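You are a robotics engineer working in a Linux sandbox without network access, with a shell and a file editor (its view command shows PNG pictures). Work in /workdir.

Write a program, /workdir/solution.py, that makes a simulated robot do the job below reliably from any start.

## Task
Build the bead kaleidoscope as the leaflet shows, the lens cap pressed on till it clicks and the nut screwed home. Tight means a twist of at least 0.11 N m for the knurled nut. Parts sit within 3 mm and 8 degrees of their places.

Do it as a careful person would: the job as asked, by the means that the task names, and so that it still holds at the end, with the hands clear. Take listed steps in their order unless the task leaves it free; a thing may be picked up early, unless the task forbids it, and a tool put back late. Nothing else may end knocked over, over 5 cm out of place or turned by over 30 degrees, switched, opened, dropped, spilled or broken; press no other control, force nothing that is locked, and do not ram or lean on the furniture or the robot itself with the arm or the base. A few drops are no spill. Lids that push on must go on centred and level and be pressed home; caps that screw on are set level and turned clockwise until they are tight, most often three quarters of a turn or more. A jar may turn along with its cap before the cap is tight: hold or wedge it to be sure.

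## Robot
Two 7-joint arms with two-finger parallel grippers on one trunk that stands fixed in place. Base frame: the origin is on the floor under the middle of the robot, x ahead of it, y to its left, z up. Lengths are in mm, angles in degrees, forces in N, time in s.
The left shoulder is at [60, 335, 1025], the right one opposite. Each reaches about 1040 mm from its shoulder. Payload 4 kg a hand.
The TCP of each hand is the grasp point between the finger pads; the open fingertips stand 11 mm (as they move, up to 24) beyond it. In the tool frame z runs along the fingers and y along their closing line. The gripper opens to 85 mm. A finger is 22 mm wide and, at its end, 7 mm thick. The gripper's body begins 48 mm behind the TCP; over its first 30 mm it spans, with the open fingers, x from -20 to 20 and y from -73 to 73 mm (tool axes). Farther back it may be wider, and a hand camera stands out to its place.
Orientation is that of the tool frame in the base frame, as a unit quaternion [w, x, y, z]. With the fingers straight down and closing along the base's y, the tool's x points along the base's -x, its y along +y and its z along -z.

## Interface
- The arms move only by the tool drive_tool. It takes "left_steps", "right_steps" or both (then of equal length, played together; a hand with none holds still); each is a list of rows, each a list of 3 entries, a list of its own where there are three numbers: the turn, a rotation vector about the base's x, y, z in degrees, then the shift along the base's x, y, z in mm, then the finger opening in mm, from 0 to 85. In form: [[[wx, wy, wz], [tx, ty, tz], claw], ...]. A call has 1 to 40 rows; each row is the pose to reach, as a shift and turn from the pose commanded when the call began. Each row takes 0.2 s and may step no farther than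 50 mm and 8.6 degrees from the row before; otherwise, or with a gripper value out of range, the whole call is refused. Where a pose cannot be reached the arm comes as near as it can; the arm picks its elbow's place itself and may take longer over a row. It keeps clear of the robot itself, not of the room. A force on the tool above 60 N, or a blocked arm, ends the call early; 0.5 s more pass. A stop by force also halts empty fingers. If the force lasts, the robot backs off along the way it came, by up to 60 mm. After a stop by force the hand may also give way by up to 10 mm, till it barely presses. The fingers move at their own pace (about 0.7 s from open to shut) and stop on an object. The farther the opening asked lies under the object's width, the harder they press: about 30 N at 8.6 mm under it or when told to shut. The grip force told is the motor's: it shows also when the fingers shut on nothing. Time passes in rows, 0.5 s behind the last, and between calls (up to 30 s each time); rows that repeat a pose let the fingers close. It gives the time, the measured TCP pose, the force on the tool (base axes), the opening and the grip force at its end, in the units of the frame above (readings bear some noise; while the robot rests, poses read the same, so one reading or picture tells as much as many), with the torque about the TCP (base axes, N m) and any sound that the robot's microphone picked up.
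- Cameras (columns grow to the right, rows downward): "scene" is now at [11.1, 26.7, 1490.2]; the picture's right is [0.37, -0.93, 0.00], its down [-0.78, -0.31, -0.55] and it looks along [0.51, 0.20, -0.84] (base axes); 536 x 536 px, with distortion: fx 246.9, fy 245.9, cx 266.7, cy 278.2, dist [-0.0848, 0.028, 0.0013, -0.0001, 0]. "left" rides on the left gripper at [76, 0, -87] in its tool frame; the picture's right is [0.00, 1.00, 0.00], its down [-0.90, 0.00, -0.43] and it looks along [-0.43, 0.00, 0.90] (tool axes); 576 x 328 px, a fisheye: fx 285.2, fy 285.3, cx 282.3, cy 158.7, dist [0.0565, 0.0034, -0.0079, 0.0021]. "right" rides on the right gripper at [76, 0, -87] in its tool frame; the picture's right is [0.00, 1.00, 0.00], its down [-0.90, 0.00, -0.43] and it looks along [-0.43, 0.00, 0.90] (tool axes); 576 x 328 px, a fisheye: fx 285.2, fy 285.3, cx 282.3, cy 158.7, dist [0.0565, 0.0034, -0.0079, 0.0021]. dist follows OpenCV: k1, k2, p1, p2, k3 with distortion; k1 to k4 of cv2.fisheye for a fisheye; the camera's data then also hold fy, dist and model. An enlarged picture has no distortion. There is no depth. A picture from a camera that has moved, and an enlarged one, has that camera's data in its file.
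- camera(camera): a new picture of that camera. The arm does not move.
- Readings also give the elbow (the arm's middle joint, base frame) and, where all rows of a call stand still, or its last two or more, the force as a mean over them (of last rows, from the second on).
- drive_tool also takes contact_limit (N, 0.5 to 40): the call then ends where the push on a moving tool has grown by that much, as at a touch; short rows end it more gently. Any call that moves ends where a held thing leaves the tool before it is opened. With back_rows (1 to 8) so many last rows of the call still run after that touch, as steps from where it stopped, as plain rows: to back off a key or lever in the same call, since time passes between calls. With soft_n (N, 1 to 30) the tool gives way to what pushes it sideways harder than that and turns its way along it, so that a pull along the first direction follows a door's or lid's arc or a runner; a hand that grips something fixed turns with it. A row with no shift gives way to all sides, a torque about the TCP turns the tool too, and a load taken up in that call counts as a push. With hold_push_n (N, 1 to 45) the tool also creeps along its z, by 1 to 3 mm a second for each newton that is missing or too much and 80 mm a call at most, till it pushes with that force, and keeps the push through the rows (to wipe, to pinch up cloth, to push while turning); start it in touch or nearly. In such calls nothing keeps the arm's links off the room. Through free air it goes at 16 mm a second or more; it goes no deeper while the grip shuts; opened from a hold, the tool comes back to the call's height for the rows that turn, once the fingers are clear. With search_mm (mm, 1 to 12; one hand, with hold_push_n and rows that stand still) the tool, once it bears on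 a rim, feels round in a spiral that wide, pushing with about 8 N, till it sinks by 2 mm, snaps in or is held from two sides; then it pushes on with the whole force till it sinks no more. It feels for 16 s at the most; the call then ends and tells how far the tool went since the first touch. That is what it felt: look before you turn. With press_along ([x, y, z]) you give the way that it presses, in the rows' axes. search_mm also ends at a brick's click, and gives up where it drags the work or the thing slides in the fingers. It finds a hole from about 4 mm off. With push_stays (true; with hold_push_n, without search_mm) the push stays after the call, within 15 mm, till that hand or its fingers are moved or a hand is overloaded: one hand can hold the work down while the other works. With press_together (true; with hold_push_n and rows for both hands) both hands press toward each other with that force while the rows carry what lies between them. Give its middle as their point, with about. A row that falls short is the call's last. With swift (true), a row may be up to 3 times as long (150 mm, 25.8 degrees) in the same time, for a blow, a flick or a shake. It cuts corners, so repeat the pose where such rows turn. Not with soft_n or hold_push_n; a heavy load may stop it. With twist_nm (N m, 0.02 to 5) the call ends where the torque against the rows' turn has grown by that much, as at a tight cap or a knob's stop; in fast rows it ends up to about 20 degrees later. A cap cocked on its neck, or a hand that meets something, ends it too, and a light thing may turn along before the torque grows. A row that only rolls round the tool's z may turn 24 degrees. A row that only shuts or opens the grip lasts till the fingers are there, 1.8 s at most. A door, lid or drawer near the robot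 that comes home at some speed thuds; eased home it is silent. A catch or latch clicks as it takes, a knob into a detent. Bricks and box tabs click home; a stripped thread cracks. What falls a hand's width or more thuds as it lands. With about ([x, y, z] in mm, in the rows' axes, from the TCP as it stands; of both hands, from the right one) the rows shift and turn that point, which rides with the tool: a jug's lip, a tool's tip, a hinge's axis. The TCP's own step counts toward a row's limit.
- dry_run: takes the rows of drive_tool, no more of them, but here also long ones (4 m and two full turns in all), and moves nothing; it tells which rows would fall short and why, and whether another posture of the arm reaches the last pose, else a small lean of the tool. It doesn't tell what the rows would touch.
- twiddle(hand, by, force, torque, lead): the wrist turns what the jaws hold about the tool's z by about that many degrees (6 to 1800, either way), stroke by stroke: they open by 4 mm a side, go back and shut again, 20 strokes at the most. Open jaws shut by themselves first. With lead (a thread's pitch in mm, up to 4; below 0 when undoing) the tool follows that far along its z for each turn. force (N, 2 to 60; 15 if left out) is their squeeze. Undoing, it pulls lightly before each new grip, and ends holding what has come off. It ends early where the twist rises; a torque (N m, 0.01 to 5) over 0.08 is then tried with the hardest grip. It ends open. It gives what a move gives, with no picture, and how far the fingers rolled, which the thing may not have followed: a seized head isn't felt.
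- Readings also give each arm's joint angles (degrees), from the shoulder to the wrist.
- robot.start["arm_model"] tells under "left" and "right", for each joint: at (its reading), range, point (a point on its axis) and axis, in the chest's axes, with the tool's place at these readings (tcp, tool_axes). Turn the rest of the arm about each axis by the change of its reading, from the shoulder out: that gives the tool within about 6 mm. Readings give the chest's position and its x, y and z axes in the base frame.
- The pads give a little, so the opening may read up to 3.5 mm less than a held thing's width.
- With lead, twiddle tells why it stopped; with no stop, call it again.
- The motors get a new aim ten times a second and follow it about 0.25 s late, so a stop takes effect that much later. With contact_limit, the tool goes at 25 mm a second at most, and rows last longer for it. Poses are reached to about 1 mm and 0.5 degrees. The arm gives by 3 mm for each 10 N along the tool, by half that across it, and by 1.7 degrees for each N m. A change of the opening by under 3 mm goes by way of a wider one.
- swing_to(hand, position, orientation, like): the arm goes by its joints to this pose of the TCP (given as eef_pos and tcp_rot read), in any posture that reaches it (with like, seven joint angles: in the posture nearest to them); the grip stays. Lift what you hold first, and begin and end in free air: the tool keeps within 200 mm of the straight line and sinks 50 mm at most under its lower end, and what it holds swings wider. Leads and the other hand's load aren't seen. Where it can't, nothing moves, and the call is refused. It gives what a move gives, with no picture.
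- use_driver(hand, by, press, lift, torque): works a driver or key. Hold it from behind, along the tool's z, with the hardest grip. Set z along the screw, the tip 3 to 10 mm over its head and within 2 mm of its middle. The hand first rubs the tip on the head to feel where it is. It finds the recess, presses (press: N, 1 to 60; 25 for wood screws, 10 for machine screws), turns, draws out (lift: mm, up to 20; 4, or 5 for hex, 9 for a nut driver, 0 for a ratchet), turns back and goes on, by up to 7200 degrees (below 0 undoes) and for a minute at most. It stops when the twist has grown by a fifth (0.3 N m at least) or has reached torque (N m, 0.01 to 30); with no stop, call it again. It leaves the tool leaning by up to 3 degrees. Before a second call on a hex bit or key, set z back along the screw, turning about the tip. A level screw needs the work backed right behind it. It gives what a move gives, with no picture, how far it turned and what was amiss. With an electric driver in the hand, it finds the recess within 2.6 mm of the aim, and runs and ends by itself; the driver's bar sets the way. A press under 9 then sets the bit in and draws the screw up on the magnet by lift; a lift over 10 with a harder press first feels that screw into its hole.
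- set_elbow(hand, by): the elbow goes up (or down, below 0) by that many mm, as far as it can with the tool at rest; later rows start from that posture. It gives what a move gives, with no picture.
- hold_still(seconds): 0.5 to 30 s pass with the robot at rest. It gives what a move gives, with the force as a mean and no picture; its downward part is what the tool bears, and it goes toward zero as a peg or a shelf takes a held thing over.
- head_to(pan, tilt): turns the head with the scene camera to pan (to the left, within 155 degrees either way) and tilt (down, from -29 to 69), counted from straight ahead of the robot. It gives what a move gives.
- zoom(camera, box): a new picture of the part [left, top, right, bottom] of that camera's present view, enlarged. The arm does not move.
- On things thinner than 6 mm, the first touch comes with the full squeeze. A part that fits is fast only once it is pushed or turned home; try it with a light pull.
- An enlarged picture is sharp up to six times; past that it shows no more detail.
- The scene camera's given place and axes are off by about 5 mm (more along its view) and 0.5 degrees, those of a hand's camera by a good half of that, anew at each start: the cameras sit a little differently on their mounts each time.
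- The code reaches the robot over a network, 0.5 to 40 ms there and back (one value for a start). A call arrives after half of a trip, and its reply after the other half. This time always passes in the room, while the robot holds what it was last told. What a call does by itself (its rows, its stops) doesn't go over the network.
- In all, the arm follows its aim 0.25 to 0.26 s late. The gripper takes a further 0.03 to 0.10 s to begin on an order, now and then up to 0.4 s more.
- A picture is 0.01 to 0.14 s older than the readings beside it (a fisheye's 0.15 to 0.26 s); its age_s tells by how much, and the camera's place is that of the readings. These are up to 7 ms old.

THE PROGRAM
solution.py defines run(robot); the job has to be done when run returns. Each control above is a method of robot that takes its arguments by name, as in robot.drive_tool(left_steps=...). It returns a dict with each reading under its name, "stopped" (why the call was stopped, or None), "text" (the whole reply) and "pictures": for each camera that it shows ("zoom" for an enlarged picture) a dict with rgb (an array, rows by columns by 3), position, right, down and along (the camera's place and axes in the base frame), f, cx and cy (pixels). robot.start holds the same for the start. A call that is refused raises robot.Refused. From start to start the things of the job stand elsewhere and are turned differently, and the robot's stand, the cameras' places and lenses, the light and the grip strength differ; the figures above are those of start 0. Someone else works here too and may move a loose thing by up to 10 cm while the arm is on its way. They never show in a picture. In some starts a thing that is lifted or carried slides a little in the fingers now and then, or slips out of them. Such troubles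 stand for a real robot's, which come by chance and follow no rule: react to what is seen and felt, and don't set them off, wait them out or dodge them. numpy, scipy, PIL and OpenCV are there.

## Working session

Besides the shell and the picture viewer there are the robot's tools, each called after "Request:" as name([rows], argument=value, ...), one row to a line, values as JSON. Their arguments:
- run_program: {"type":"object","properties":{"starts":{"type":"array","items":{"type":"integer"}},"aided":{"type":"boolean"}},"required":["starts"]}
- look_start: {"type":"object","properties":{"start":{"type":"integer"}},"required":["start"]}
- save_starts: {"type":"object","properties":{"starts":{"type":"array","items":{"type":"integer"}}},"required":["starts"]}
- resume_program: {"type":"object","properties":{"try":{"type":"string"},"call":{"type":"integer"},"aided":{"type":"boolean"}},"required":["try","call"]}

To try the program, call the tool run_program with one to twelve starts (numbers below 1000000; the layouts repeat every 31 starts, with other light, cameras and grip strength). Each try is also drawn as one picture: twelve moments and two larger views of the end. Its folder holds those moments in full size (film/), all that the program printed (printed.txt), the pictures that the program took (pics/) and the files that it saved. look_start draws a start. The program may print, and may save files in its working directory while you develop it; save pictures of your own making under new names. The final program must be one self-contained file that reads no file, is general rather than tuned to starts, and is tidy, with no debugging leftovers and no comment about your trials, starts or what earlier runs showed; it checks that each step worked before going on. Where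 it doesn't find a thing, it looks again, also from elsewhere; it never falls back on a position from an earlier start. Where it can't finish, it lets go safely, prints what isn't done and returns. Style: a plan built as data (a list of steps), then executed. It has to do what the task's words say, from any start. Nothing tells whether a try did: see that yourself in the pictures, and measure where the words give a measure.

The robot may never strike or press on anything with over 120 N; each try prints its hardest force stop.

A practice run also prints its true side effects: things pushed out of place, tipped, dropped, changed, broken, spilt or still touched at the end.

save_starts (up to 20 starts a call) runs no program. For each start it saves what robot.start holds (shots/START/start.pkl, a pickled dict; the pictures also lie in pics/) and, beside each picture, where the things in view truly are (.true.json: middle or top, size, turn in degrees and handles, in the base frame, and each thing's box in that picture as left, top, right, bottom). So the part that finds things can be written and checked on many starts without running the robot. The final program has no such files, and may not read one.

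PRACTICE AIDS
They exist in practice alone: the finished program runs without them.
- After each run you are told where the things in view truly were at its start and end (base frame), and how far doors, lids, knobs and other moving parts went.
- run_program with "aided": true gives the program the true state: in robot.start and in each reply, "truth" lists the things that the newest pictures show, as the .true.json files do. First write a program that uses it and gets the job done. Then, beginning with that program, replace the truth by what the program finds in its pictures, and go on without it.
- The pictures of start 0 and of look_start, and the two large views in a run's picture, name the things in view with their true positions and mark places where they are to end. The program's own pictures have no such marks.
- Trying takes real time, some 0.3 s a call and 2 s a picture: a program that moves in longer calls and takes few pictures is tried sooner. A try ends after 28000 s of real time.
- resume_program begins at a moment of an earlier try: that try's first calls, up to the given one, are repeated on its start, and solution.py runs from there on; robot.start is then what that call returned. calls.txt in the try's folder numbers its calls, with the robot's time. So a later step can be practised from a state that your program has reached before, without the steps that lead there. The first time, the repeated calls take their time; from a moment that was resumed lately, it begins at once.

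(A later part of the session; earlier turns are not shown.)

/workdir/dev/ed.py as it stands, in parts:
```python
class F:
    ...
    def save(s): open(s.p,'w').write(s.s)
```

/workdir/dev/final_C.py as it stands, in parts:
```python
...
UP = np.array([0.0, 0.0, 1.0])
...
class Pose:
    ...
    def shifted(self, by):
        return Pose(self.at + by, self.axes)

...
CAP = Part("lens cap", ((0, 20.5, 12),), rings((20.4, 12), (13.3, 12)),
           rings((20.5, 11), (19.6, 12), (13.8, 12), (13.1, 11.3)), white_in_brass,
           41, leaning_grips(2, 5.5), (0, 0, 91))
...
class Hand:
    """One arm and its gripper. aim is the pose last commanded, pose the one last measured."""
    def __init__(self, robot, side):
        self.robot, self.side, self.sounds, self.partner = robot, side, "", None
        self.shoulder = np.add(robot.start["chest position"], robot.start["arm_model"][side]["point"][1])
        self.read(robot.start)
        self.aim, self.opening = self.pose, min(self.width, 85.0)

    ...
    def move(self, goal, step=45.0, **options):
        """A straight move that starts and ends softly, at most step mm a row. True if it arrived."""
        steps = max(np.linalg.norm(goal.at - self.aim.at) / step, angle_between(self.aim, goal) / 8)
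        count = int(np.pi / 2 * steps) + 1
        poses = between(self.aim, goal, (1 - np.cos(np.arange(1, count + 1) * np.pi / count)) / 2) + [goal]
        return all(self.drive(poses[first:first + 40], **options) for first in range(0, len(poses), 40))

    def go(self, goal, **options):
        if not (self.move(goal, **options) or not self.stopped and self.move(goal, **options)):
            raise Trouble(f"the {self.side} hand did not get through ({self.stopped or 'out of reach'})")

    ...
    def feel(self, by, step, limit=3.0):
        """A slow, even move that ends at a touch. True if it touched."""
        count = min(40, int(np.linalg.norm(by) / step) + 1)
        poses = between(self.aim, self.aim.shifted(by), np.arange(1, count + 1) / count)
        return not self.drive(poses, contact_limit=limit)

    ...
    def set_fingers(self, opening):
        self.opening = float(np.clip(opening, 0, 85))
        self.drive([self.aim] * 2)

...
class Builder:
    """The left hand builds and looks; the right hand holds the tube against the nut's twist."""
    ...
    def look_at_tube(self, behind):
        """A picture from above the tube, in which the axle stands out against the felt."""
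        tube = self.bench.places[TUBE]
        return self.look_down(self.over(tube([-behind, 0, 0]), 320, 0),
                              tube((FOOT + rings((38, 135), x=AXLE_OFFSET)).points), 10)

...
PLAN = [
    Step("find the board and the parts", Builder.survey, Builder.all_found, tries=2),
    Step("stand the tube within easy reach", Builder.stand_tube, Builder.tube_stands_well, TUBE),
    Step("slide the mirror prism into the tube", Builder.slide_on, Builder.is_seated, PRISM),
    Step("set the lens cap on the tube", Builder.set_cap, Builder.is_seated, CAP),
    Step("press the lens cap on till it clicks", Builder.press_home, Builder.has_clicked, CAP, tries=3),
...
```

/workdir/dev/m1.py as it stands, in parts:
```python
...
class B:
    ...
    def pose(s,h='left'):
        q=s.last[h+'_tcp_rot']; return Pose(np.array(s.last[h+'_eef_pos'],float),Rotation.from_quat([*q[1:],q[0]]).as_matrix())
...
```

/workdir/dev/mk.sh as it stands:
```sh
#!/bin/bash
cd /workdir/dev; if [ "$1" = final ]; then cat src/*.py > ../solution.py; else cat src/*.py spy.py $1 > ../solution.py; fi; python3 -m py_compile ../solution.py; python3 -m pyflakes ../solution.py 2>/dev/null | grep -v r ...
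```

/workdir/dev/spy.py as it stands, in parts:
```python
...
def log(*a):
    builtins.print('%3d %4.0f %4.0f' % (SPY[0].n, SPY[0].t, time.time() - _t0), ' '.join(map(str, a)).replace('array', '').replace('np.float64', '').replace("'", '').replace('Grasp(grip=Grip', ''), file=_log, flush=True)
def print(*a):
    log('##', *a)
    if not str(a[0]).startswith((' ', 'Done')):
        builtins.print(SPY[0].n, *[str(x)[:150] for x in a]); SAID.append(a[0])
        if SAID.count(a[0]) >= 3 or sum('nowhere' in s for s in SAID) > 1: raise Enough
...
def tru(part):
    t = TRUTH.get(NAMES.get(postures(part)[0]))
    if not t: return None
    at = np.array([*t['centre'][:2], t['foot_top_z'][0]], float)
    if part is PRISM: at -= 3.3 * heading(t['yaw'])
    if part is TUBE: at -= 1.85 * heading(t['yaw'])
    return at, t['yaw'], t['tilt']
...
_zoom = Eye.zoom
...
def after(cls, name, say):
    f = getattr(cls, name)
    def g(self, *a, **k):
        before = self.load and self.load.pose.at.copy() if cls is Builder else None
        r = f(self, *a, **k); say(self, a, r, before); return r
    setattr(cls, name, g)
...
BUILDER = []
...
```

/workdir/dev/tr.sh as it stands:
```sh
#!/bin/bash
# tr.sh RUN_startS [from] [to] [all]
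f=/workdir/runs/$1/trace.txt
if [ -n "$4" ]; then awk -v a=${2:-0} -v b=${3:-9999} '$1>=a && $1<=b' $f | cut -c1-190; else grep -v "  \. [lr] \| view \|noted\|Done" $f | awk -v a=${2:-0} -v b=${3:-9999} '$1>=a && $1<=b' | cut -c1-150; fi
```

```bash
cd /workdir/dev && cat > /tmp/cut.py <<'EOF'

del PLAN[5:]
after(Builder, 'press_home', lambda s, a, r, b: log('PRESSED', s.hand.sounds, tru(CAP), TRUTH.get('lens cap')))
_rel = Builder.release
def rel(self):
    _rel(self); log('released', tru(CAP), self.hand.sounds)
Builder.release = rel
_r5 = run
def run(robot):
    _r5(robot)
    B = BUILDER[0]; B.look_at_tube(45); log('END', TRUTH.get('lens cap'), TRUTH.get('kaleidoscope tube'))
EOF
./mk.sh /tmp/cut.py; grep -n -i "snap\|click" ../runs/028_start77/trace.txt | cut -c1-220
```

```text
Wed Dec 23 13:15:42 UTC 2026
1:  1  137  155  . l 2 [644.9, 273.5, 858.3] F [0.5, 0.3, -0.3] Tz 0.0 w 53.5 0.0 j [ 34  38  26 109  42   8 -77]  snap
```

Request:
run_program(starts=[120,119], aided=true)

```text
start 120: the program ran to its end; ended at 152 s after 76 calls; force stops 0; side effects: none; picture: runs/045_start120/film.png
truly, at the start (base frame, mm): kaleidoscope tube middle [639.0, 430.0, 817.0], turned -19.0 degrees; mirror prism middle [484.0, 365.0, 778.0], turned 133.0 degrees; spacer collar middle [627.0, 211.0, 746.0], turned -6.0 degrees; blue bead wheel middle [746.0, 316.0, 747.0], turned 117.0 degrees; red bead wheel middle [576.0, 319.0, 747.0], turned -134.0 degrees; lens cap middle [537.0, 528.0, 745.0], turned 16.0 degrees; knurled nut middle [747.0, 157.0, 746.0], turned -50.0 degrees; blue bead board middle [629.0, 358.0, 742.0], turned -45.0 degrees; kaleidoscope leaflet middle [829.0, 555.0, 863.0], turned -36.0 degrees
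truly, at the end (base frame, mm): kaleidoscope tube middle [608.0, 425.0, 817.0], turned 32.0 degrees; mirror prism middle [606.0, 426.0, 798.0], turned 119.0 degrees; spacer collar middle [627.0, 211.0, 746.0], turned -6.0 degrees; blue bead wheel middle [746.0, 316.0, 747.0], turned 117.0 degrees; red bead wheel middle [576.0, 319.0, 747.0], turned -134.0 degrees; lens cap middle [607.0, 425.0, 836.0], turned 58.0 degrees; knurled nut middle [747.0, 157.0, 746.0], turned -50.0 degrees; blue bead board middle [629.0, 358.0, 742.0], turned -45.0 degrees; kaleidoscope leaflet middle [829.0, 555.0, 863.0], turned -36.0 degrees
73 Finished. The nut was tightened with 0.00 N m.
twist 0.00 wall 386

start 119: the program ran to its end; ended at 184 s after 99 calls; force stops 0; side effects: none; picture: runs/045_start119/film.png
truly, at the start (base frame, mm): kaleidoscope tube middle [719.0, 391.0, 817.0], turned 10.0 degrees; mirror prism middle [594.0, 309.0, 778.0], turned -36.0 degrees; spacer collar middle [587.0, 200.0, 737.0], turned 90.0 degrees; blue bead wheel middle [790.0, 309.0, 747.0], turned 144.0 degrees; red bead wheel middle [757.0, 143.0, 747.0], turned -164.0 degrees; lens cap middle [700.0, 235.0, 745.0], turned 169.0 degrees; knurled nut middle [464.0, 301.0, 737.0], turned -40.0 degrees
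truly, at the end (base frame, mm): kaleidoscope tube middle [559.0, 423.0, 817.0], turned 33.0 degrees; mirror prism middle [562.0, 424.0, 798.0], turned 3.0 degrees; spacer collar middle [587.0, 200.0, 737.0], turned 90.0 degrees; blue bead wheel middle [790.0, 309.0, 747.0], turned 144.0 degrees; red bead wheel middle [757.0, 143.0, 747.0], turned -164.0 degrees; lens cap middle [558.0, 422.0, 836.0], turned -152.0 degrees; knurled nut middle [464.0, 301.0, 737.0], turned -40.0 degrees; blue bead board middle [672.0, 311.0, 742.0], turned -45.0 degrees; kaleidoscope leaflet middle [899.0, 477.0, 863.0], turned -40.0 degrees
96 Finished. The nut was tightened with 0.00 N m.
twist 0.00 wall 471
```

```bash
cd /workdir/dev && ./tr.sh 045_start120 52 80 all | cut -c1-230; grep -h "END" ../runs/045_start120/trace.txt | cut -c1-900; sed -n 50,74p ../runs/045_start120/calls.txt | tr '\n' ';'; ls ../runs/044_start120/pics | head -60 | tr '\n' ' '
```

```text
 52  105  296  . l 13 [530.8, 529.1, 933.7] F [-0.2, 0.5, 0.3] Tz 0.0 w 57.4 0.0 j [-76  33 -53 114   7  17  37]  
 53  112  302  . l 7 (conta, 6) [529.4, 527.2, 788.7] F [-0.4, 0.4, 0.2] Tz 0.0 w 57.4 0.1 j [-63  48 -36 121  13  -7  40]  
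 54  112  312 view 12 look_closely
 54  112  312 close True lens cap [536.6 528.  739.1] 0 (err, ([-0.4,  0. ,  0.1]), , tilt, 0)
 55  113  313  . l 2 [530.4, 528.6, 783.3] F [0.2, -0.4, 0.3] Tz -0.01 w 57.4 0.2 j [-63  49 -36 121  13  -8  40]  
 56  115  314  . l 7 (conta, 4) [530.1, 528.8, 765.5] F [0.1, -0.5, 0.5] Tz 0.01 w 57.4 0.0 j [-62  52 -34 121  13 -10  41]  
 57  116  315  . l 2 [530.1, 528.7, 765.4] F [-0.5, 0.1, -0.7] Tz 0.0 w 41.4 40.4 j [-62  52 -34 121  13 -10  41]  
 58  118  317  . l 4 [530.3, 528.6, 775.2] F [0.1, 0.6, -0.4] Tz -0.03 w 41.4 41.1 j [-62  50 -35 121  13  -9  40]  
 58  118  317 TOOK lens cap p36 l2 t0 y-10 [-10.1   0.   25.2] w 41.4
 59  120  321  . l 7 [529.1, 528.8, 944.6] F [0.1, 0.7, -0.3] Tz 0.01 w 41.4 39.9 j [-78  32 -56 113   8  19  37]  
 60  123  324  . l 10 [566.5, 398.6, 939.6] F [-0.3, -0.9, 0.1] Tz -0.01 w 41.4 40.6 j [ 38  23  44 119  13  13 -45]  
 61  123  333 view 13 line_up
 61  123  333 load [-10.1   0.   25.2] moved [-0.  0. -0.] [572.1 402.1 913.3] 42 (err, ([0.1, 0.1, 0.3]), , tilt, 0)
 61  123  333 seat [605.7 424.8 739.1] match 0.89 [605.7 424.8 739.1] 32 (err, ([-0.7,  0.8,  0.1]), 0, tilt, 0)
 62  125  336  . l 5 [600.3, 420.5, 938.4] F [0.5, 0.2, 0.7] Tz 0.02 w 41.4 39.9 j [ 27  26  36 113  11  14 -40]  
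 63  128  343  . l 4 (conta, 3) [600.2, 422.1, 874.6] F [-0.1, 0.0, -0.1] Tz -0.02 w 41.4 40.7 j [ 25  34  34 117   9   3 -41]  
 64  129  344  . l 2 [600.5, 421.1, 876.4] F [-0.4, -0.5, -0.4] Tz -0.01 w 41.4 41.1 j [ 25  33  34 117   9   3 -41]  
 65  133  349  . l 18 (conta, 3) [600.3, 420.5, 857.5] F [0.1, 0.3, -0.3] Tz 0.03 w 41.4 40.6 j [ 25  36  34 118   8   0 -42] in row 15 (left hand): the force on the tool changed 
 65  133  349 lowered True height 92.1 (([606., 424., 831.]), 58.0, 0) (([606.4, 424. , 739. ]), 32.0, 0)
 66  134  353  . l 2 [600.3, 420.5, 857.5] F [0.4, -0.3, -0.1] Tz 0.01 w 53.2 0.0 j [ 25  36  34 118   8   0 -42]  
 66  134  353 released (([606., 424., 831.]), 58.0, 0) 
 67  135  354  . l 4 [600.5, 418.2, 940.9] F [0.3, -0.5, -0.8] Tz 0.0 w 53.2 0.1 j [ 28  26  37 113  10  15 -39]  
 68  136  355  . l 4 [545.1, 378.8, 948.2] F [-0.8, -0.2, 0.4] Tz 0.03 w 85.2 0.0 j [ 35  22  39 110   6  34 -48]  
 69  136  367 view 14 look_at_tube
 69  136  367 SEATED lens cap True [606.1 424.5 739.1] 33 (err, ([-0.3,  0.5,  0.1]), 1, tilt, 0) (([606., 424., 831.]), 58.0, 0)
 69  136  367 ## Done: set the lens cap on the tube
 70  138  369  . l 4 [600.8, 421.9, 932.6] F [-0.5, -0.5, 0.1] Tz 0.0 w 28.0 0.0 j [ 28  27  37 113   9  14 -40]  
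 71  141  371  . l 3 (conta, 5) [600.4, 421.3, 877.1] F [-0.5, 0.4, -0.1] Tz -0.02 w 28.0 0.1 j [ 26  34  35 117   7   4 -41]  
 72  148  385  . l 39 (conta, 22) [601.1, 421.1, 867.9] F [-2.1, 0.5, 4.9] Tz 0.04 w 28.0 0.7 j [ 26  35  35 117   7   2 -41] in row 32 (left hand): the force on the tool changed snap
 73  149  386  . l 2 [600.2, 421.1, 875.0] F [0.2, 0.2, 0.1] Tz -0.03 w 28.0 0.0 j [ 26  34  35 117   7   3 -40]  
 73  149  386 ## Done: press the lens cap on till it clicks
 73  149  386 ## Finished. The nut was tightened with 0.00 N m.
 74  150  390  . l 4 [600.6, 421.5, 942.3] F [0.8, 0.9, 0.4] Tz 0.01 w 28.0 0.0 j [ 28  26  38 113   9  15 -38]  
 75  152  391  . l 4 [543.9, 379.1, 948.4] F [1.1, 0.4, -0.2] Tz -0.03 w 85.3 0.1 j [ 36  22  40 110   5  34 -46]  
 76  152  401 view 15 look_at_tube
 76  152  401 END {name: lens cap, centre: [607.0, 425.0, 836.0], size: [42.0, 42.0, 12.0], yaw: 58.0, tilt: 0, foot_top_z: [830.0, 843.0], seen: 76} {name: kaleidoscope tube, centre: [608.0
 76  152  401 END {name: lens cap, centre: [607.0, 425.0, 836.0], size: [42.0, 42.0, 12.0], yaw: 58.0, tilt: 0, foot_top_z: [830.0, 843.0], seen: 76} {name: kaleidoscope tube, centre: [608.0, 425.0, 817.0], size: [65.0, 62.0, 157.0], yaw: 32.0, tilt: 0, foot_top_z: [739.0, 896.0], seen: 76}
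50 100.9 s drive_tool;51 100.9 s zoom;52 105.3 s drive_tool;53 111.8 s drive_tool;54 111.8 s zoom;55 113.2 s drive_tool;56 115.1 s drive_tool;57 116.5 s drive_tool;58 117.8 s drive_tool;59 119.7 s drive_tool;60 123.0 s drive_tool;61 123.0 s zoom;62 124.9 s drive_tool;63 128.2 s drive_tool;64 129.1 s drive_tool;65 132.6 s drive_tool;66 133.7 s drive_tool;67 135.1 s drive_tool;68 136.4 s drive_tool;69 136.4 s zoom;70 138.2 s drive_tool;71 141.2 s drive_tool;72 148.2 s drive_tool;73 149.1 s drive_tool;74 150.4 s drive_tool;000_left.json 000_left.png 000_right.json 000_right.png 000_scene.json 000_scene.png 008_zoom.json 008_zoom.png 010_zoom.json 010_zoom.png 013_zoom.json 013_zoom.png 015_zoom.json 015_zoom.png 018_zoom.json 018_zoom.png 021_zoom.json 021_zoom.png 037_zoom.json 037_zoom.png 039_zoom.json 039_zoom.png 043_zoom.json 043_zoom.png 052_zoom.json 052_zoom.png 062_zoom.json 062_zoom.png 065_zoom.json 065_zoom.png 069_zoom.json 069_zoom.png 077_zoom.json 077_zoom.png 092_zoom.json 092_zoom.png 100_zoom.json 100_zoom.png 104_zoom.json 104_zoom.png 108_zoom.json 108_zoom.png 110_zoom.json 110_zoom.png 115_zoom.json 115_zoom.png 123_zoom.json 123_zoom.png 132_zoom.json 132_zoom.png 134_zoom.json 134_zoom.png 138_zoom.json 138_zoom.png 145_zoom.json 145_zoom.png 155_zoom.json 155_zoom.png 159_zoom.json 159_zoom.png 
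```

```bash
cd /workdir/dev && cat > /tmp/p70.py <<'EOF'

SHOULDERS={'left':[60.1,335.4,0.],'right':[63.7,-333.9,0.]}
def _run(spy):
    st = dict(spy.r.start)
    st['arm_model'] = {k: {'point': [None, p]} for k, p in SHOULDERS.items()}
    spy.start = st; h = Hand(spy, 'left'); h.partner = Hand(spy, 'right')
    builtins.print('START', st['text'][:900])
    def cap(tag):
        r = spy.camera(camera='left')
        builtins.print(tag, h.pose.at, h.force, repr(h.sounds), TRUTH.get('lens cap'), TRUTH.get('kaleidoscope tube', {}).get('centre'), TRUTH.get('mirror prism'))
    cap('at start')
    BUILDER.append(type('B', (), dict(twist=0, bench=None, load=None)))
    low = h.aim
    h.go(low.shifted(25 * UP)); h.set_fingers(28); cap('up')
    for limit in (22, 35):
        h.feel(-27 * UP, 0.7, limit); builtins.print(h.stopped); cap('pressed %d' % limit)
        h.go(low.shifted(20 * UP)); cap('up')
EOF
./mk.sh /tmp/p70.py
```

```text
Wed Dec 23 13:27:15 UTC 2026
```

Request:
resume_program(try="044_start120", call=70, aided=true)

```text
start 120: the program ran to its end; ended at 159 s after 12 calls; force stops 0; side effects: none; picture: runs/046_start120/film.png
truly, at the start (base frame, mm): kaleidoscope tube middle [639.0, 430.0, 817.0], turned -19.0 degrees; mirror prism middle [484.0, 365.0, 778.0], turned 133.0 degrees; spacer collar middle [627.0, 211.0, 746.0], turned -6.0 degrees; blue bead wheel middle [746.0, 316.0, 747.0], turned 117.0 degrees; red bead wheel middle [576.0, 319.0, 747.0], turned -134.0 degrees; lens cap middle [537.0, 528.0, 745.0], turned 16.0 degrees; knurled nut middle [747.0, 157.0, 746.0], turned -50.0 degrees; blue bead board middle [629.0, 358.0, 742.0], turned -45.0 degrees; kaleidoscope leaflet middle [829.0, 555.0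, 863.0], turned -36.0 degrees
truly, at the end (base frame, mm): kaleidoscope tube middle [593.0, 425.0, 817.0], turned 32.0 degrees; spacer collar middle [628.0, 211.0, 746.0], turned -6.0 degrees; blue bead wheel middle [746.0, 316.0, 747.0], turned 117.0 degrees; red bead wheel middle [576.0, 319.0, 747.0], turned -134.0 degrees; lens cap middle [591.0, 424.0, 838.0], turned 57.0 degrees; knurled nut middle [747.0, 157.0, 746.0], turned -50.0 degrees; blue bead board middle [629.0, 358.0, 742.0], turned -45.0 degrees; kaleidoscope leaflet middle [829.0, 555.0, 863.0], turned -36.0 degrees
centre': [590.0, 424.0, 838.0], 'size': [42.0, 42.0, 12.0], 'yaw': 57.0, 'tilt': 0, 'foot_top_z': [831.0, 844.0], 'seen': 1} [592.0, 425.0, 817.0] {'name': 'mirror prism', 'centre': [587.0, 428.0, 798.0], 'size': [20.0, 23.0, 78.0], 'yaw': 120.0, 'tilt': 0, 'foot_top_z': [759.0, 837.0], 'seen': 1}
up [583.3 420.3 881.8] [0.7 0.3 0.7] 'snap' {'name': 'lens cap', 'centre': [590.0, 424.0, 838.0], 'size': [42.0, 42.0, 12.0], 'yaw': 57.0, 'tilt': 0, 'foot_top_z': [831.0, 844.0], 'seen': 4} [592.0, 425.0, 817.0] {'name': 'mirror prism', 'centre': [587.0, 428.0, 798.0], 'size': [20.0, 23.0, 78.0], 'yaw': 120.0, 'tilt': 0, 'foot_top_z': [759.0, 837.0], 'seen': 4}
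stopped in row 38 (left hand): the force on the tool changed by as much as was asked; the commanded pose now lies on the row's line, as far along as the tool got
pressed 22 [583.5 420.5 869.3] [-2.  -1.1  3.6] 'snap' {'name': 'lens cap', 'centre': [590.0, 424.0, 838.0], 'size': [42.0, 42.0, 12.0], 'yaw': 57.0, 'tilt': 0, 'foot_top_z': [831.0, 844.0], 'seen': 6} [592.0, 425.0, 817.0] {'name': 'mirror prism', 'centre': [588.0, 428.0, 798.0], 'size': [20.0, 23.0, 78.0], 'yaw': 120.0, 'tilt': 0, 'foot_top_z': [759.0, 837.0], 'seen': 6}
up [582.9 421.3 875.3] [ 0.2  0.9 -0.4] 'snap' {'name': 'lens cap', 'centre': [590.0, 424.0, 838.0], 'size': [42.0, 42.0, 12.0], 'yaw': 57.0, 'tilt': 0, 'foot_top_z': [831.0, 844.0], 'seen': 8} [592.0, 425.0, 817.0] {'name': 'mirror prism', 'centre': [588.0, 428.0, 798.0], 'size': [20.0, 23.0, 78.0], 'yaw': 120.0, 'tilt': 0, 'foot_top_z': [759.0, 837.0], 'seen': 8}
stopped in row 39 (left hand): the force on the tool changed by as much as was asked; the commanded pose now lies on the row's line, as far along as the tool got
pressed 35 [583.9 420.5 868.9] [-1.2  0.   4.8] 'snap' {'name': 'lens cap', 'centre': [591.0, 424.0, 838.0], 'size': [42.0, 42.0, 12.0], 'yaw': 57.0, 'tilt': 0, 'foot_top_z': [831.0, 844.0], 'seen': 10} [593.0, 425.0, 817.0] {'name': 'mirror prism', 'centre': [588.0, 428.0, 798.0], 'size': [20.0, 23.0, 78.0], 'yaw': 120.0, 'tilt': 0, 'foot_top_z': [759.0, 837.0], 'seen': 10}
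up [582.7 421.3 875.6] [ 0.4 -0.5 -0.1] 'snap' {'name': 'lens cap', 'centre': [591.0, 424.0, 838.0], 'size': [42.0, 42.0, 12.0], 'yaw': 57.0, 'tilt': 0, 'foot_top_z': [831.0, 844.0], 'seen': 12} [593.0, 425.0, 817.0] {'name': 'mirror prism', 'centre': [588.0, 428.0, 798.0], 'size': [20.0, 23.0, 78.0], 'yaw': 120.0, 'tilt': 0, 'foot_top_z': [759.0, 837.0], 'seen': 12}
twist 0.00 wall 261
```

```bash
cd /workdir/dev && ./mk.sh final && md5sum ../solution.py final_C.py && python3 - <<'EOF'
import glob
from PIL import Image, ImageDraw
starts=[120,121,122,123,124,125,126,127,128,129,130,149]
M=Image.new('RGB',(4*330,3*330))
for i,s in enumerate(starts):
    f=sorted(glob.glob(f'/workdir/runs/044_start{s}/pics/*_zoom.png'))[-1]
    im=Image.open(f).convert('RGB').resize((330,330)); ImageDraw.Draw(im).text((5,5),str(s),fill='yellow')
    M.paste(im,(i%4*330,i//4*330))
M.save('/workdir/dev/ends044.png')
EOF
grep -n '#' ../solution.py | grep -v -- '-----' | cut -c1-150
```

```text
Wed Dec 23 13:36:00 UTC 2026
8439409a9b21c3ba2ec35f45e4b175c2  ../solution.py
8439409a9b21c3ba2ec35f45e4b175c2  final_C.py
265:        if half > 50 and np.ptp(outline.points[:, 2]) > 3:      # its look changes across the picture
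328:# The hand camera as it is built, and the edges of the open finger pads, in the tool frame.
347:DESK_HEIGHT = 740.0                  # of any desk, roughly; the views of the board then tell it exactly
394:    return blueness(colour) < -0.05 and colour[1] > 0.6 * colour[0] or colour.min() > 200      # or white with glare
460:    pitch: float           # the tool's lean
461:    low: float             # the fingertips' height over the part's underside
463:    turn: float = 0.0      # how much further the tool leans before it puts a fallen part down
464:    along: float = 0.0     # how far from its middle a lying part is gripped
465:    span: float = 0.0      # the length of a lying part that is gripped by its ends
477:    columns: tuple         # its bulk as upright cylinders: (x, radius, top)
478:    face: Outline          # edges in one level plane: what is searched for
479:    outline: Outline       # all edges seen from above: what is measured by
480:    looks: object = None   # tells by colour whether an outline found is this part
481:    width: float = 0.0     # between the fingers
483:    seat: tuple = (0, 0, 0)    # its place in the tube's frame, whose x points at the axle
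484:    period: float = 0.0    # the turn after which it looks the same again; 0 if it is round
485:    enough: float = 0.66   # the share of its face that must show in a picture
577:        self.dismissed = []          # (posture, place) of sightings that proved false
578:        self.failed_grasps = []      # (posture, yaw) of grasps that came to nothing
579:        self.prism_slides = False    # whether the fingers have slid off the slopes of the lying prism
715:        enough = 0.33 if part is COLLAR else 0.55      # the axle hides much of the collar
912:CLEAR_HEIGHT = AXLE_HEIGHT + 22      # over the felt: whatever travels keeps above this
913:EASY_REACH = 555.0                   # from the shoulder, level
914:YAW_PLAY = 125.0                     # how far the wrist is turned from straight ahead, at most
926:        if part is PRISM:            # one finger on a face, the other on the edge opposite
930:        elif part.period:            # across a part that lies on its side, or by its ends
993:        cost += (max(flat(at - hand.shoulder * [1, -1, 1]) - 900, 0) / 20) ** 2      # for the other arm
1021:SURVEYS = [[(-230, 0), (-75, -10), (80, -10), (215, 0)],          # places to look at, in the board's frame
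1026:TWIST_AIMED_AT, TWIST_ENOUGH = 0.16, 0.135      # the second counts if the fingers keep slipping on the knurl
1033:    pose: Pose             # in the tool frame
1035:    source: Pose           # the tool's pose when it took the part
1048:        self.cap_left = None       # the cap as it was held, and the tool's pose, when it was let go on the tube
1049:        self.nut_axis = None       # known while the right hand keeps hold of the tube
1050:        self.twist = 0.0           # the highest that the nut has taken
1051:        self.unsure = False        # whether a mishap may have moved the tube
1200:            bench.failed_grasps.append((part, grasp.yaw))      # till it has worked
1213:        deeper = 5 * UP * (grasp.grip.low < 1)      # a lying prism is gripped as low as the fingers get
1414:        if 2 < slid < 12:            # it rests on the entrance, which tells its true height
```

View /workdir/dev/ends044.png

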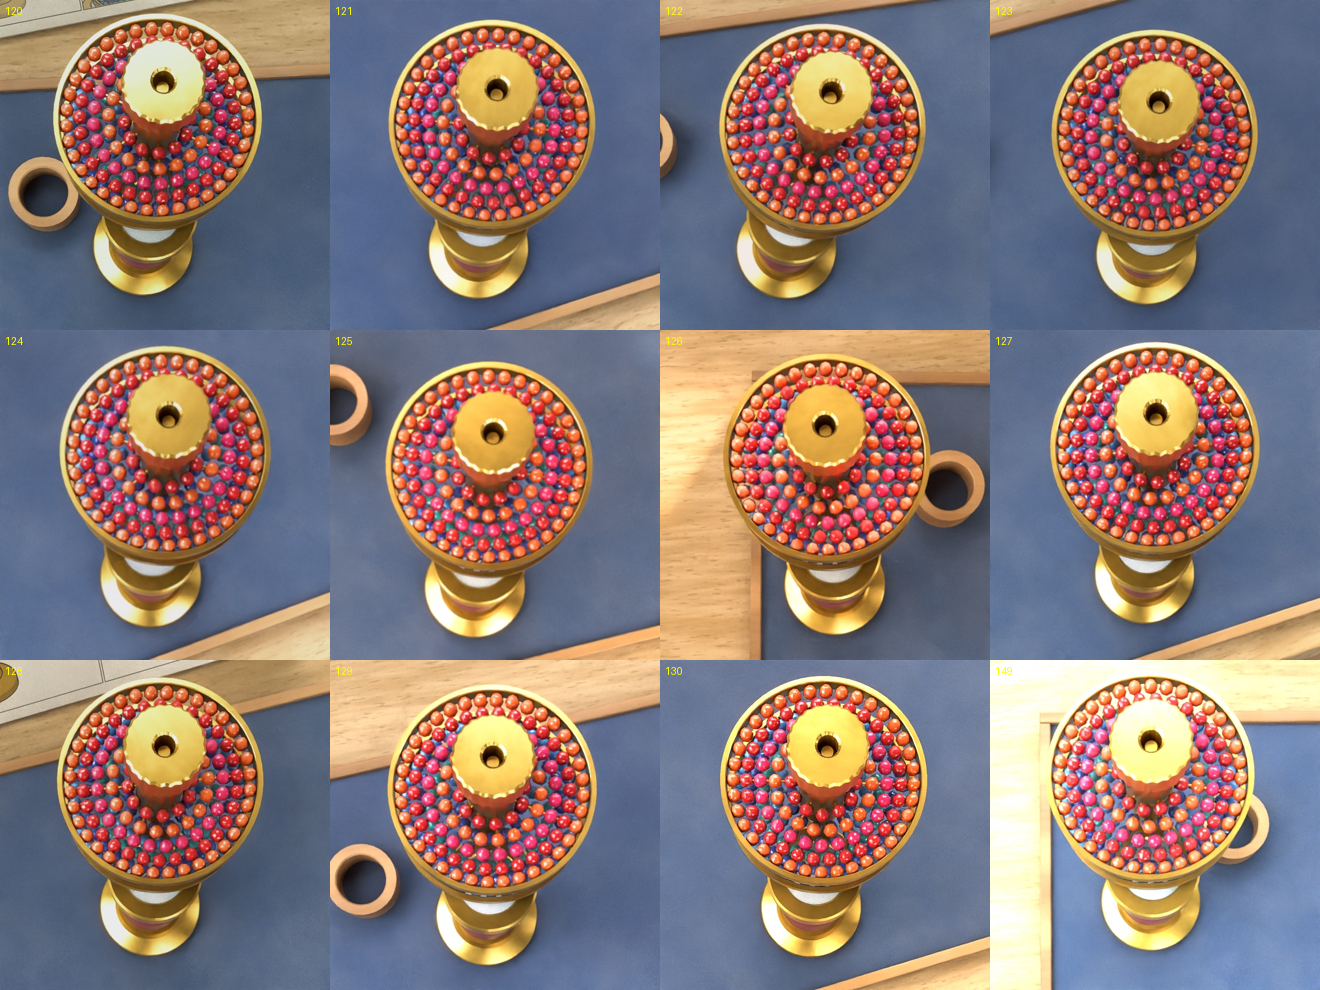

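Request:
run_program(starts=[131,132,133,134,135,136,137,138,139,140,141,142])

```text
start 131: the program ran to its end; ended at 588 s after 296 calls; force stops 0; side effects: none; picture: runs/047_start131/film.png
truly, at the start (base frame, mm): kaleidoscope tube middle [715.0, 393.0, 817.0], turned 99.0 degrees; mirror prism middle [453.0, 500.0, 769.0], turned 110.0 degrees; spacer collar middle [577.0, 421.0, 746.0], turned -11.0 degrees; blue bead wheel middle [853.0, 221.0, 747.0], turned 9.0 degrees; red bead wheel middle [764.0, 132.0, 747.0], turned -172.0 degrees; lens cap middle [635.0, 272.0, 745.0], turned -53.0 degrees; knurled nut middle [590.0, 364.0, 746.0], turned -83.0 degrees
truly, at the end (base frame, mm): kaleidoscope tube middle [646.0, 321.0, 817.0], turned 33.0 degrees; mirror prism middle [643.0, 323.0, 798.0], turned 122.0 degrees; spacer collar middle [668.0, 335.0, 844.0], turned 7.0 degrees; blue bead wheel middle [668.0, 335.0, 859.0], turned 54.0 degrees; red bead wheel middle [668.0, 335.0, 876.0], turned -122.0 degrees; lens cap middle [645.0, 320.0, 836.0], turned 24.0 degrees; knurled nut middle [668.0, 335.0, 893.0], turned -26.0 degrees; blue bead board middle [672.0, 311.0, 742.0], turned -45.0 degrees
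Done: find the board and the parts
Done: stand the tube within easy reach
Done: slide the mirror prism into the tube
set the lens cap on the tube: the lens cap is not where it was seen
Done: set the lens cap on the tube
Done: press the lens cap on till it clicks
Done: put the spacer collar on the axle
Done: put the blue wheel on the axle
Done: put the red wheel on the axle
start the knurled nut on its thread: the left hand did not get through (stopped in row 7 (left hand): the held thing left the tool; the commanded pose is now the measured one)
Done: start the knurled nut on its thread
Done: screw the knurled nut home
Done: take both hands away
Finished. The nut was tightened with 0.19 N m.

start 132: the program ran to its end; ended at 483 s after 246 calls; force stops 0; side effects: none; picture: runs/047_start132/film.png
truly, at the start (base frame, mm): kaleidoscope tube middle [586.0, 276.0, 817.0], turned 2.0 degrees; mirror prism middle [523.0, 414.0, 778.0], turned -58.0 degrees; spacer collar middle [563.0, 401.0, 746.0], turned 141.0 degrees; blue bead wheel middle [802.0, 297.0, 747.0], turned -94.0 degrees; red bead wheel middle [701.0, 169.0, 747.0], turned -12.0 degrees; lens cap middle [467.0, 476.0, 745.0], turned 127.0 degrees; knurled nut middle [701.0, 410.0, 746.0], turned -71.0 degrees
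truly, at the end (base frame, mm): kaleidoscope tube middle [588.0, 284.0, 817.0], turned 22.0 degrees; mirror prism middle [587.0, 281.0, 798.0], turned -67.0 degrees; spacer collar middle [612.0, 293.0, 844.0], turned 121.0 degrees; blue bead wheel middle [612.0, 294.0, 859.0], turned -71.0 degrees; red bead wheel middle [612.0, 294.0, 876.0], turned 21.0 degrees; lens cap middle [586.0, 283.0, 836.0], turned 158.0 degrees; knurled nut middle [612.0, 294.0, 893.0], turned 67.0 degrees; blue bead board middle [633.0, 345.0, 742.0], turned -45.0 degrees
Done: find the board and the parts
Done: stand the tube within easy reach
Done: slide the mirror prism into the tube
Done: set the lens cap on the tube
Done: press the lens cap on till it clicks
put the spacer collar on the axle: the spacer collar is not where it was seen
Done: put the spacer collar on the axle
Done: put the blue wheel on the axle
Done: put the red wheel on the axle
Done: start the knurled nut on its thread
Done: screw the knurled nut home
Done: take both hands away
Finished. The nut was tightened with 0.19 N m.

start 133: the program ran to its end; ended at 484 s after 237 calls; force stops 0; side effects: none; picture: runs/047_start133/film.png
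truly, at the start (base frame, mm): kaleidoscope tube middle [737.0, 187.0, 817.0], turned -28.0 degrees; mirror prism middle [452.0, 425.0, 778.0], turned 130.0 degrees; spacer collar middle [561.0, 210.0, 737.0], turned -122.0 degrees; blue bead wheel middle [811.0, 251.0, 747.0], turned -46.0 degrees; red bead wheel middle [624.0, 282.0, 747.0], turned -56.0 degrees; lens cap middle [578.0, 528.0, 745.0], turned -85.0 degrees; knurled nut middle [687.0, 450.0, 746.0], turned 116.0 degrees
truly, at the end (base frame, mm): kaleidoscope tube middle [594.0, 358.0, 817.0], turned 37.0 degrees; mirror prism middle [590.0, 360.0, 798.0], turned 133.0 degrees; spacer collar middle [615.0, 373.0, 844.0], turned -120.0 degrees; blue bead wheel middle [614.0, 374.0, 859.0], turned 2.0 degrees; red bead wheel middle [614.0, 374.0, 876.0], turned -15.0 degrees; lens cap middle [592.0, 357.0, 836.0], turned -1.0 degrees; knurled nut middle [615.0, 374.0, 893.0], turned -98.0 degrees; blue bead board middle [643.0, 346.0, 742.0], turned -46.0 degrees
Done: find the board and the parts
Done: stand the tube within easy reach
Done: slide the mirror prism into the tube
Done: set the lens cap on the tube
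Done: press the lens cap on till it clicks
Done: put the spacer collar on the axle
Done: put the blue wheel on the axle
Done: put the red wheel on the axle
Done: start the knurled nut on its thread
Done: screw the knurled nut home
Done: take both hands away
Finished. The nut was tightened with 0.19 N m.

start 134: the program ran to its end; ended at 608 s after 301 calls; force stops 0; side effects: none; picture: runs/047_start134/film.png
truly, at the start (base frame, mm): kaleidoscope tube middle [598.0, 266.0, 817.0], turned 152.0 degrees; mirror prism middle [482.0, 389.0, 778.0], turned 40.0 degrees; spacer collar middle [495.0, 317.0, 746.0], turned 107.0 degrees; blue bead wheel middle [843.0, 215.0, 747.0], turned -167.0 degrees; red bead wheel middle [680.0, 167.0, 747.0], turned -100.0 degrees; lens cap middle [430.0, 484.0, 736.0], turned -1.0 degrees; knurled nut middle [751.0, 256.0, 746.0], turned 69.0 degrees; blue bead board middle [661.0, 309.0, 742.0], turned -46.0 degrees
truly, at the end (base frame, mm): kaleidoscope tube middle [608.0, 290.0, 817.0], turned 33.0 degrees; mirror prism middle [608.0, 292.0, 798.0], turned 63.0 degrees; spacer collar middle [630.0, 304.0, 844.0], turned 98.0 degrees; blue bead wheel middle [630.0, 304.0, 859.0], turned -127.0 degrees; red bead wheel middle [630.0, 304.0, 876.0], turned -54.0 degrees; lens cap middle [607.0, 289.0, 836.0], turned 47.0 degrees; knurled nut middle [631.0, 304.0, 893.0], turned 61.0 degrees; blue bead board middle [661.0, 309.0, 742.0], turned -46.0 degrees
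Done: find the board and the parts
Done: stand the tube within easy reach
Done: slide the mirror prism into the tube
Done: set the lens cap on the tube
Done: press the lens cap on till it clicks
Done: put the spacer collar on the axle
put the blue wheel on the axle: the left hand did not get through (stopped in row 7 (left hand): the held thing left the tool; the commanded pose is now the measured one)
Done: put the blue wheel on the axle
Done: put the red wheel on the axle
Done: start the knurled nut on its thread
Done: screw the knurled nut home
Done: take both hands away
Finished. The nut was tightened with 0.16 N m.

start 135: the program ran to its end; ended at 646 s after 322 calls; force stops 0; side effects: none; picture: runs/047_start135/film.png
truly, at the start (base frame, mm): kaleidoscope tube middle [693.0, 402.0, 817.0], turned -47.0 degrees; mirror prism middle [484.0, 459.0, 778.0], turned 85.0 degrees; spacer collar middle [639.0, 292.0, 746.0], turned 81.0 degrees; blue bead wheel middle [718.0, 143.0, 747.0], turned -64.0 degrees; red bead wheel middle [590.0, 353.0, 747.0], turned 128.0 degrees; lens cap middle [743.0, 335.0, 745.0], turned -180.0 degrees; knurled nut middle [812.0, 122.0, 746.0], turned -150.0 degrees; blue bead board middle [672.0, 312.0, 742.0], turned -46.0 degrees; kaleidoscope leaflet middle [866.0, 509.0, 863.0], turned -43.0 degrees
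truly, at the end (base frame, mm): kaleidoscope tube middle [654.0, 226.0, 817.0], turned 28.0 degrees; mirror prism middle [651.0, 228.0, 798.0], turned 114.0 degrees; spacer collar middle [678.0, 238.0, 844.0], turned 119.0 degrees; blue bead wheel middle [678.0, 238.0, 859.0], turned -49.0 degrees; red bead wheel middle [678.0, 238.0, 876.0], turned 158.0 degrees; lens cap middle [653.0, 225.0, 836.0], turned 165.0 degrees; knurled nut middle [678.0, 238.0, 893.0], turned -87.0 degrees; blue bead board middle [672.0, 312.0, 742.0], turned -46.0 degrees
Done: find the board and the parts
Done: stand the tube within easy reach
Done: slide the mirror prism into the tube
set the lens cap on the tube: the lens cap is not where it was seen
Done: set the lens cap on the tube
Done: press the lens cap on till it clicks
Done: put the spacer collar on the axle
Done: put the blue wheel on the axle
Done: put the red wheel on the axle
start the knurled nut on its thread: the left hand did not get through (stopped in row 8 (left hand): the held thing left the tool; the commanded pose is now the measured one)
Done: start the knurled nut on its thread
Done: screw the knurled nut home
Done: take both hands away
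Finished. The nut was tightened with 0.17 N m.

start 136: the program ran to its end; ended at 512 s after 252 calls; force stops 0; side effects: none; picture: runs/047_start136/film.png
truly, at the start (base frame, mm): kaleidoscope tube middle [621.0, 247.0, 817.0], turned 116.0 degrees; mirror prism middle [558.0, 438.0, 778.0], turned 172.0 degrees; spacer collar middle [568.0, 391.0, 746.0], turned -97.0 degrees; blue bead wheel middle [859.0, 210.0, 747.0], turned -41.0 degrees; red bead wheel middle [721.0, 145.0, 747.0], turned 9.0 degrees; lens cap middle [674.0, 383.0, 745.0], turned 151.0 degrees; knurled nut middle [706.0, 297.0, 746.0], turned 32.0 degrees
truly, at the end (base frame, mm): kaleidoscope tube middle [590.0, 272.0, 817.0], turned 33.0 degrees; mirror prism middle [584.0, 272.0, 798.0], turned -175.0 degrees; spacer collar middle [612.0, 286.0, 844.0], turned -77.0 degrees; blue bead wheel middle [612.0, 286.0, 859.0], turned 1.0 degrees; red bead wheel middle [612.0, 287.0, 876.0], turned 62.0 degrees; lens cap middle [589.0, 271.0, 836.0], turned 170.0 degrees; knurled nut middle [612.0, 286.0, 893.0], turned -168.0 degrees; blue bead board middle [683.0, 289.0, 742.0], turned -41.0 degrees
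Done: find the board and the parts
Done: stand the tube within easy reach
Done: slide the mirror prism into the tube
Done: set the lens cap on the tube
Done: press the lens cap on till it clicks
Done: put the spacer collar on the axle
Done: put the blue wheel on the axle
Done: put the red wheel on the axle
Done: start the knurled nut on its thread
Done: screw the knurled nut home
Done: take both hands away
Finished. The nut was tightened with 0.17 N m.

start 137: the program ran to its end; ended at 516 s after 258 calls; force stops 0; side effects: none; picture: runs/047_start137/film.png
truly, at the start (base frame, mm): kaleidoscope tube middle [369.0, 514.0, 808.0], turned 81.0 degrees; mirror prism middle [653.0, 462.0, 778.0], turned 25.0 degrees; spacer collar middle [599.0, 375.0, 746.0], turned -30.0 degrees; blue bead wheel middle [800.0, 261.0, 747.0], turned -126.0 degrees; red bead wheel middle [675.0, 217.0, 747.0], turned 107.0 degrees; lens cap middle [514.0, 316.0, 745.0], turned 141.0 degrees; knurled nut middle [588.0, 425.0, 746.0], turned 75.0 degrees
truly, at the end (base frame, mm): kaleidoscope tube middle [508.0, 464.0, 817.0], turned 45.0 degrees; mirror prism middle [510.0, 464.0, 798.0], turned 16.0 degrees; spacer collar middle [526.0, 482.0, 844.0], turned 6.0 degrees; blue bead wheel middle [527.0, 482.0, 859.0], turned -70.0 degrees; red bead wheel middle [527.0, 482.0, 876.0], turned 157.0 degrees; lens cap middle [507.0, 462.0, 836.0], turned -88.0 degrees; knurled nut middle [527.0, 482.0, 893.0], turned 50.0 degrees; blue bead board middle [646.0, 330.0, 742.0], turned -44.0 degrees
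Done: find the board and the parts
Done: stand the tube within easy reach
Done: slide the mirror prism into the tube
set the lens cap on the tube: the lens cap is not where it was seen
Done: set the lens cap on the tube
Done: press the lens cap on till it clicks
Done: put the spacer collar on the axle
Done: put the blue wheel on the axle
put the red wheel on the axle: the red wheel slipped from the fingers
Done: put the red wheel on the axle
Done: start the knurled nut on its thread
Done: screw the knurled nut home
Done: take both hands away
Finished. The nut was tightened with 0.17 N m.

start 138: the program ran to its end; ended at 491 s after 239 calls; force stops 0; side effects: none; picture: runs/047_start138/film.png
truly, at the start (base frame, mm): kaleidoscope tube middle [685.0, 277.0, 817.0], turned 155.0 degrees; mirror prism middle [440.0, 379.0, 778.0], turned 18.0 degrees; spacer collar middle [753.0, 363.0, 746.0], turned 73.0 degrees; blue bead wheel middle [851.0, 218.0, 747.0], turned -43.0 degrees; red bead wheel middle [747.0, 139.0, 747.0], turned -137.0 degrees; lens cap middle [676.0, 428.0, 745.0], turned -56.0 degrees; knurled nut middle [665.0, 363.0, 746.0], turned -146.0 degrees; blue bead board middle [678.0, 304.0, 742.0], turned -43.0 degrees
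truly, at the end (base frame, mm): kaleidoscope tube middle [637.0, 240.0, 817.0], turned 29.0 degrees; mirror prism middle [634.0, 242.0, 798.0], turned 118.0 degrees; spacer collar middle [660.0, 253.0, 844.0], turned 97.0 degrees; blue bead wheel middle [660.0, 253.0, 859.0], turned -4.0 degrees; red bead wheel middle [660.0, 252.0, 876.0], turned -119.0 degrees; lens cap middle [635.0, 239.0, 836.0], turned -38.0 degrees; knurled nut middle [660.0, 253.0, 893.0], turned -146.0 degrees; blue bead board middle [678.0, 303.0, 742.0], turned -43.0 degrees
Done: find the board and the parts
Done: stand the tube within easy reach
Done: slide the mirror prism into the tube
Done: set the lens cap on the tube
Done: press the lens cap on till it clicks
Done: put the spacer collar on the axle
Done: put the blue wheel on the axle
Done: put the red wheel on the axle
Done: start the knurled nut on its thread
Done: screw the knurled nut home
Done: take both hands away
Finished. The nut was tightened with 0.19 N m.

start 139: the program ran to its end; ended at 463 s after 253 calls; force stops 0; side effects: none; picture: runs/047_start139/film.png
truly, at the start (base frame, mm): kaleidoscope tube middle [633.0, 333.0, 817.0], turned 32.0 degrees; mirror prism middle [564.0, 392.0, 778.0], turned -179.0 degrees; spacer collar middle [562.0, 269.0, 746.0], turned -33.0 degrees; blue bead wheel middle [866.0, 233.0, 747.0], turned -137.0 degrees; red bead wheel middle [757.0, 192.0, 747.0], turned -20.0 degrees; lens cap middle [718.0, 365.0, 745.0], turned -69.0 degrees; knurled nut middle [490.0, 279.0, 737.0], turned 171.0 degrees; blue bead board middle [672.0, 311.0, 742.0], turned -45.0 degrees
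truly, at the end (base frame, mm): kaleidoscope tube middle [652.0, 279.0, 817.0], turned 31.0 degrees; mirror prism middle [646.0, 278.0, 798.0], turned 180.0 degrees; spacer collar middle [675.0, 293.0, 844.0], turned -41.0 degrees; blue bead wheel middle [675.0, 293.0, 859.0], turned -96.0 degrees; red bead wheel middle [674.0, 293.0, 876.0], turned -9.0 degrees; lens cap middle [650.0, 279.0, 836.0], turned -29.0 degrees; knurled nut middle [675.0, 293.0, 893.0], turned 175.0 degrees; blue bead board middle [672.0, 311.0, 742.0], turned -45.0 degrees
Done: find the board and the parts
Done: stand the tube within easy reach
Done: slide the mirror prism into the tube
Done: set the lens cap on the tube
Done: press the lens cap on till it clicks
Done: put the spacer collar on the axle
Done: put the blue wheel on the axle
Done: put the red wheel on the axle
Done: start the knurled nut on its thread
Done: screw the knurled nut home
Done: take both hands away
Finished. The nut was tightened with 0.18 N m.

start 140: the program ran to its end; ended at 470 s after 245 calls; force stops 0; side effects: none; picture: runs/047_start140/film.png
truly, at the start (base frame, mm): kaleidoscope tube middle [640.0, 406.0, 817.0], turned -59.0 degrees; mirror prism middle [610.0, 532.0, 778.0], turned 13.0 degrees; spacer collar middle [535.0, 552.0, 746.0], turned -61.0 degrees; blue bead wheel middle [829.0, 253.0, 747.0], turned 141.0 degrees; red bead wheel middle [655.0, 264.0, 747.0], turned -29.0 degrees; lens cap middle [533.0, 376.0, 745.0], turned -179.0 degrees; knurled nut middle [487.0, 333.0, 746.0], turned -149.0 degrees; kaleidoscope leaflet middle [790.0, 582.0, 863.0], turned -47.0 degrees; blue bead board middle [636.0, 346.0, 742.0], turned -45.0 degrees
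truly, at the end (base frame, mm): kaleidoscope tube middle [643.0, 390.0, 817.0], turned 31.0 degrees; mirror prism middle [646.0, 391.0, 798.0], turned 5.0 degrees; spacer collar middle [666.0, 403.0, 844.0], turned -20.0 degrees; blue bead wheel middle [666.0, 403.0, 859.0], turned -175.0 degrees; red bead wheel middle [666.0, 403.0, 876.0], turned 9.0 degrees; lens cap middle [642.0, 389.0, 836.0], turned -148.0 degrees; knurled nut middle [666.0, 403.0, 893.0], turned 38.0 degrees; blue bead board middle [637.0, 346.0, 742.0], turned -45.0 degrees
Done: find the board and the parts
Done: stand the tube within easy reach
Done: slide the mirror prism into the tube
Done: set the lens cap on the tube
Done: press the lens cap on till it clicks
Done: put the spacer collar on the axle
Done: put the blue wheel on the axle
Done: put the red wheel on the axle
Done: start the knurled nut on its thread
Done: screw the knurled nut home
Done: take both hands away
Finished. The nut was tightened with 0.17 N m.

start 141: the program ran to its end; ended at 515 s after 264 calls; force stops 0; side effects: none; picture: runs/047_start141/film.png
truly, at the start (base frame, mm): kaleidoscope tube middle [561.0, 330.0, 817.0], turned 49.0 degrees; mirror prism middle [864.0, 237.0, 778.0], turned 141.0 degrees; spacer collar middle [541.0, 515.0, 746.0], turned 97.0 degrees; blue bead wheel middle [743.0, 136.0, 747.0], turned -170.0 degrees; red bead wheel middle [632.0, 269.0, 747.0], turned -48.0 degrees; lens cap middle [479.0, 398.0, 745.0], turned -148.0 degrees; knurled nut middle [772.0, 278.0, 746.0], turned -122.0 degrees; kaleidoscope leaflet middle [816.0, 519.0, 863.0], turned -44.0 degrees; blue bead board middle [662.0, 322.0, 742.0], turned -45.0 degrees
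truly, at the end (base frame, mm): kaleidoscope tube middle [615.0, 388.0, 817.0], turned 37.0 degrees; spacer collar middle [636.0, 404.0, 844.0], turned 166.0 degrees; blue bead wheel middle [636.0, 404.0, 859.0], turned -116.0 degrees; red bead wheel middle [636.0, 404.0, 876.0], turned 3.0 degrees; lens cap middle [613.0, 387.0, 836.0], turned -110.0 degrees; knurled nut middle [636.0, 404.0, 893.0], turned -76.0 degrees; blue bead board middle [662.0, 321.0, 742.0], turned -45.0 degrees
Done: find the board and the parts
Done: stand the tube within easy reach
Done: slide the mirror prism into the tube
set the lens cap on the tube: the lens cap is not where it was seen
Done: set the lens cap on the tube
Done: press the lens cap on till it clicks
Done: put the spacer collar on the axle
Done: put the blue wheel on the axle
Done: put the red wheel on the axle
Done: start the knurled nut on its thread
Done: screw the knurled nut home
Done: take both hands away
Finished. The nut was tightened with 0.19 N m.

start 142: the program ran to its end; ended at 638 s after 330 calls; force stops 0; side effects: none; picture: runs/047_start142/film.png
truly, at the start (base frame, mm): kaleidoscope tube middle [639.0, 271.0, 817.0], turned -65.0 degrees; mirror prism middle [473.0, 355.0, 778.0], turned -165.0 degrees; spacer collar middle [736.0, 407.0, 746.0], turned 3.0 degrees; blue bead wheel middle [872.0, 235.0, 747.0], turned 106.0 degrees; red bead wheel middle [711.0, 198.0, 747.0], turned -119.0 degrees; lens cap middle [585.0, 475.0, 745.0], turned 129.0 degrees; knurled nut middle [794.0, 342.0, 746.0], turned 119.0 degrees; blue bead board middle [682.0, 303.0, 742.0], turned -43.0 degrees; kaleidoscope leaflet middle [888.0, 516.0, 863.0], turned -40.0 degrees
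truly, at the end (base frame, mm): kaleidoscope tube middle [632.0, 315.0, 817.0], turned 21.0 degrees; mirror prism middle [627.0, 315.0, 798.0], turned 170.0 degrees; spacer collar middle [657.0, 325.0, 844.0], turned 15.0 degrees; blue bead wheel middle [657.0, 325.0, 859.0], turned 135.0 degrees; red bead wheel middle [657.0, 325.0, 876.0], turned -88.0 degrees; lens cap middle [631.0, 315.0, 836.0], turned 159.0 degrees; knurled nut middle [657.0, 325.0, 893.0], turned -174.0 degrees; blue bead board middle [682.0, 303.0, 742.0], turned -43.0 degrees
Done: find the board and the parts
Done: stand the tube within easy reach
Done: slide the mirror prism into the tube
set the lens cap on the tube: the lens cap does not go into place
Done: set the lens cap on the tube
Done: press the lens cap on till it clicks
Done: put the spacer collar on the axle
Done: put the blue wheel on the axle
Done: put the red wheel on the axle
Done: start the knurled nut on its thread
Done: screw the knurled nut home
Done: take both hands away
Finished. The nut was tightened with 0.17 N m.
```

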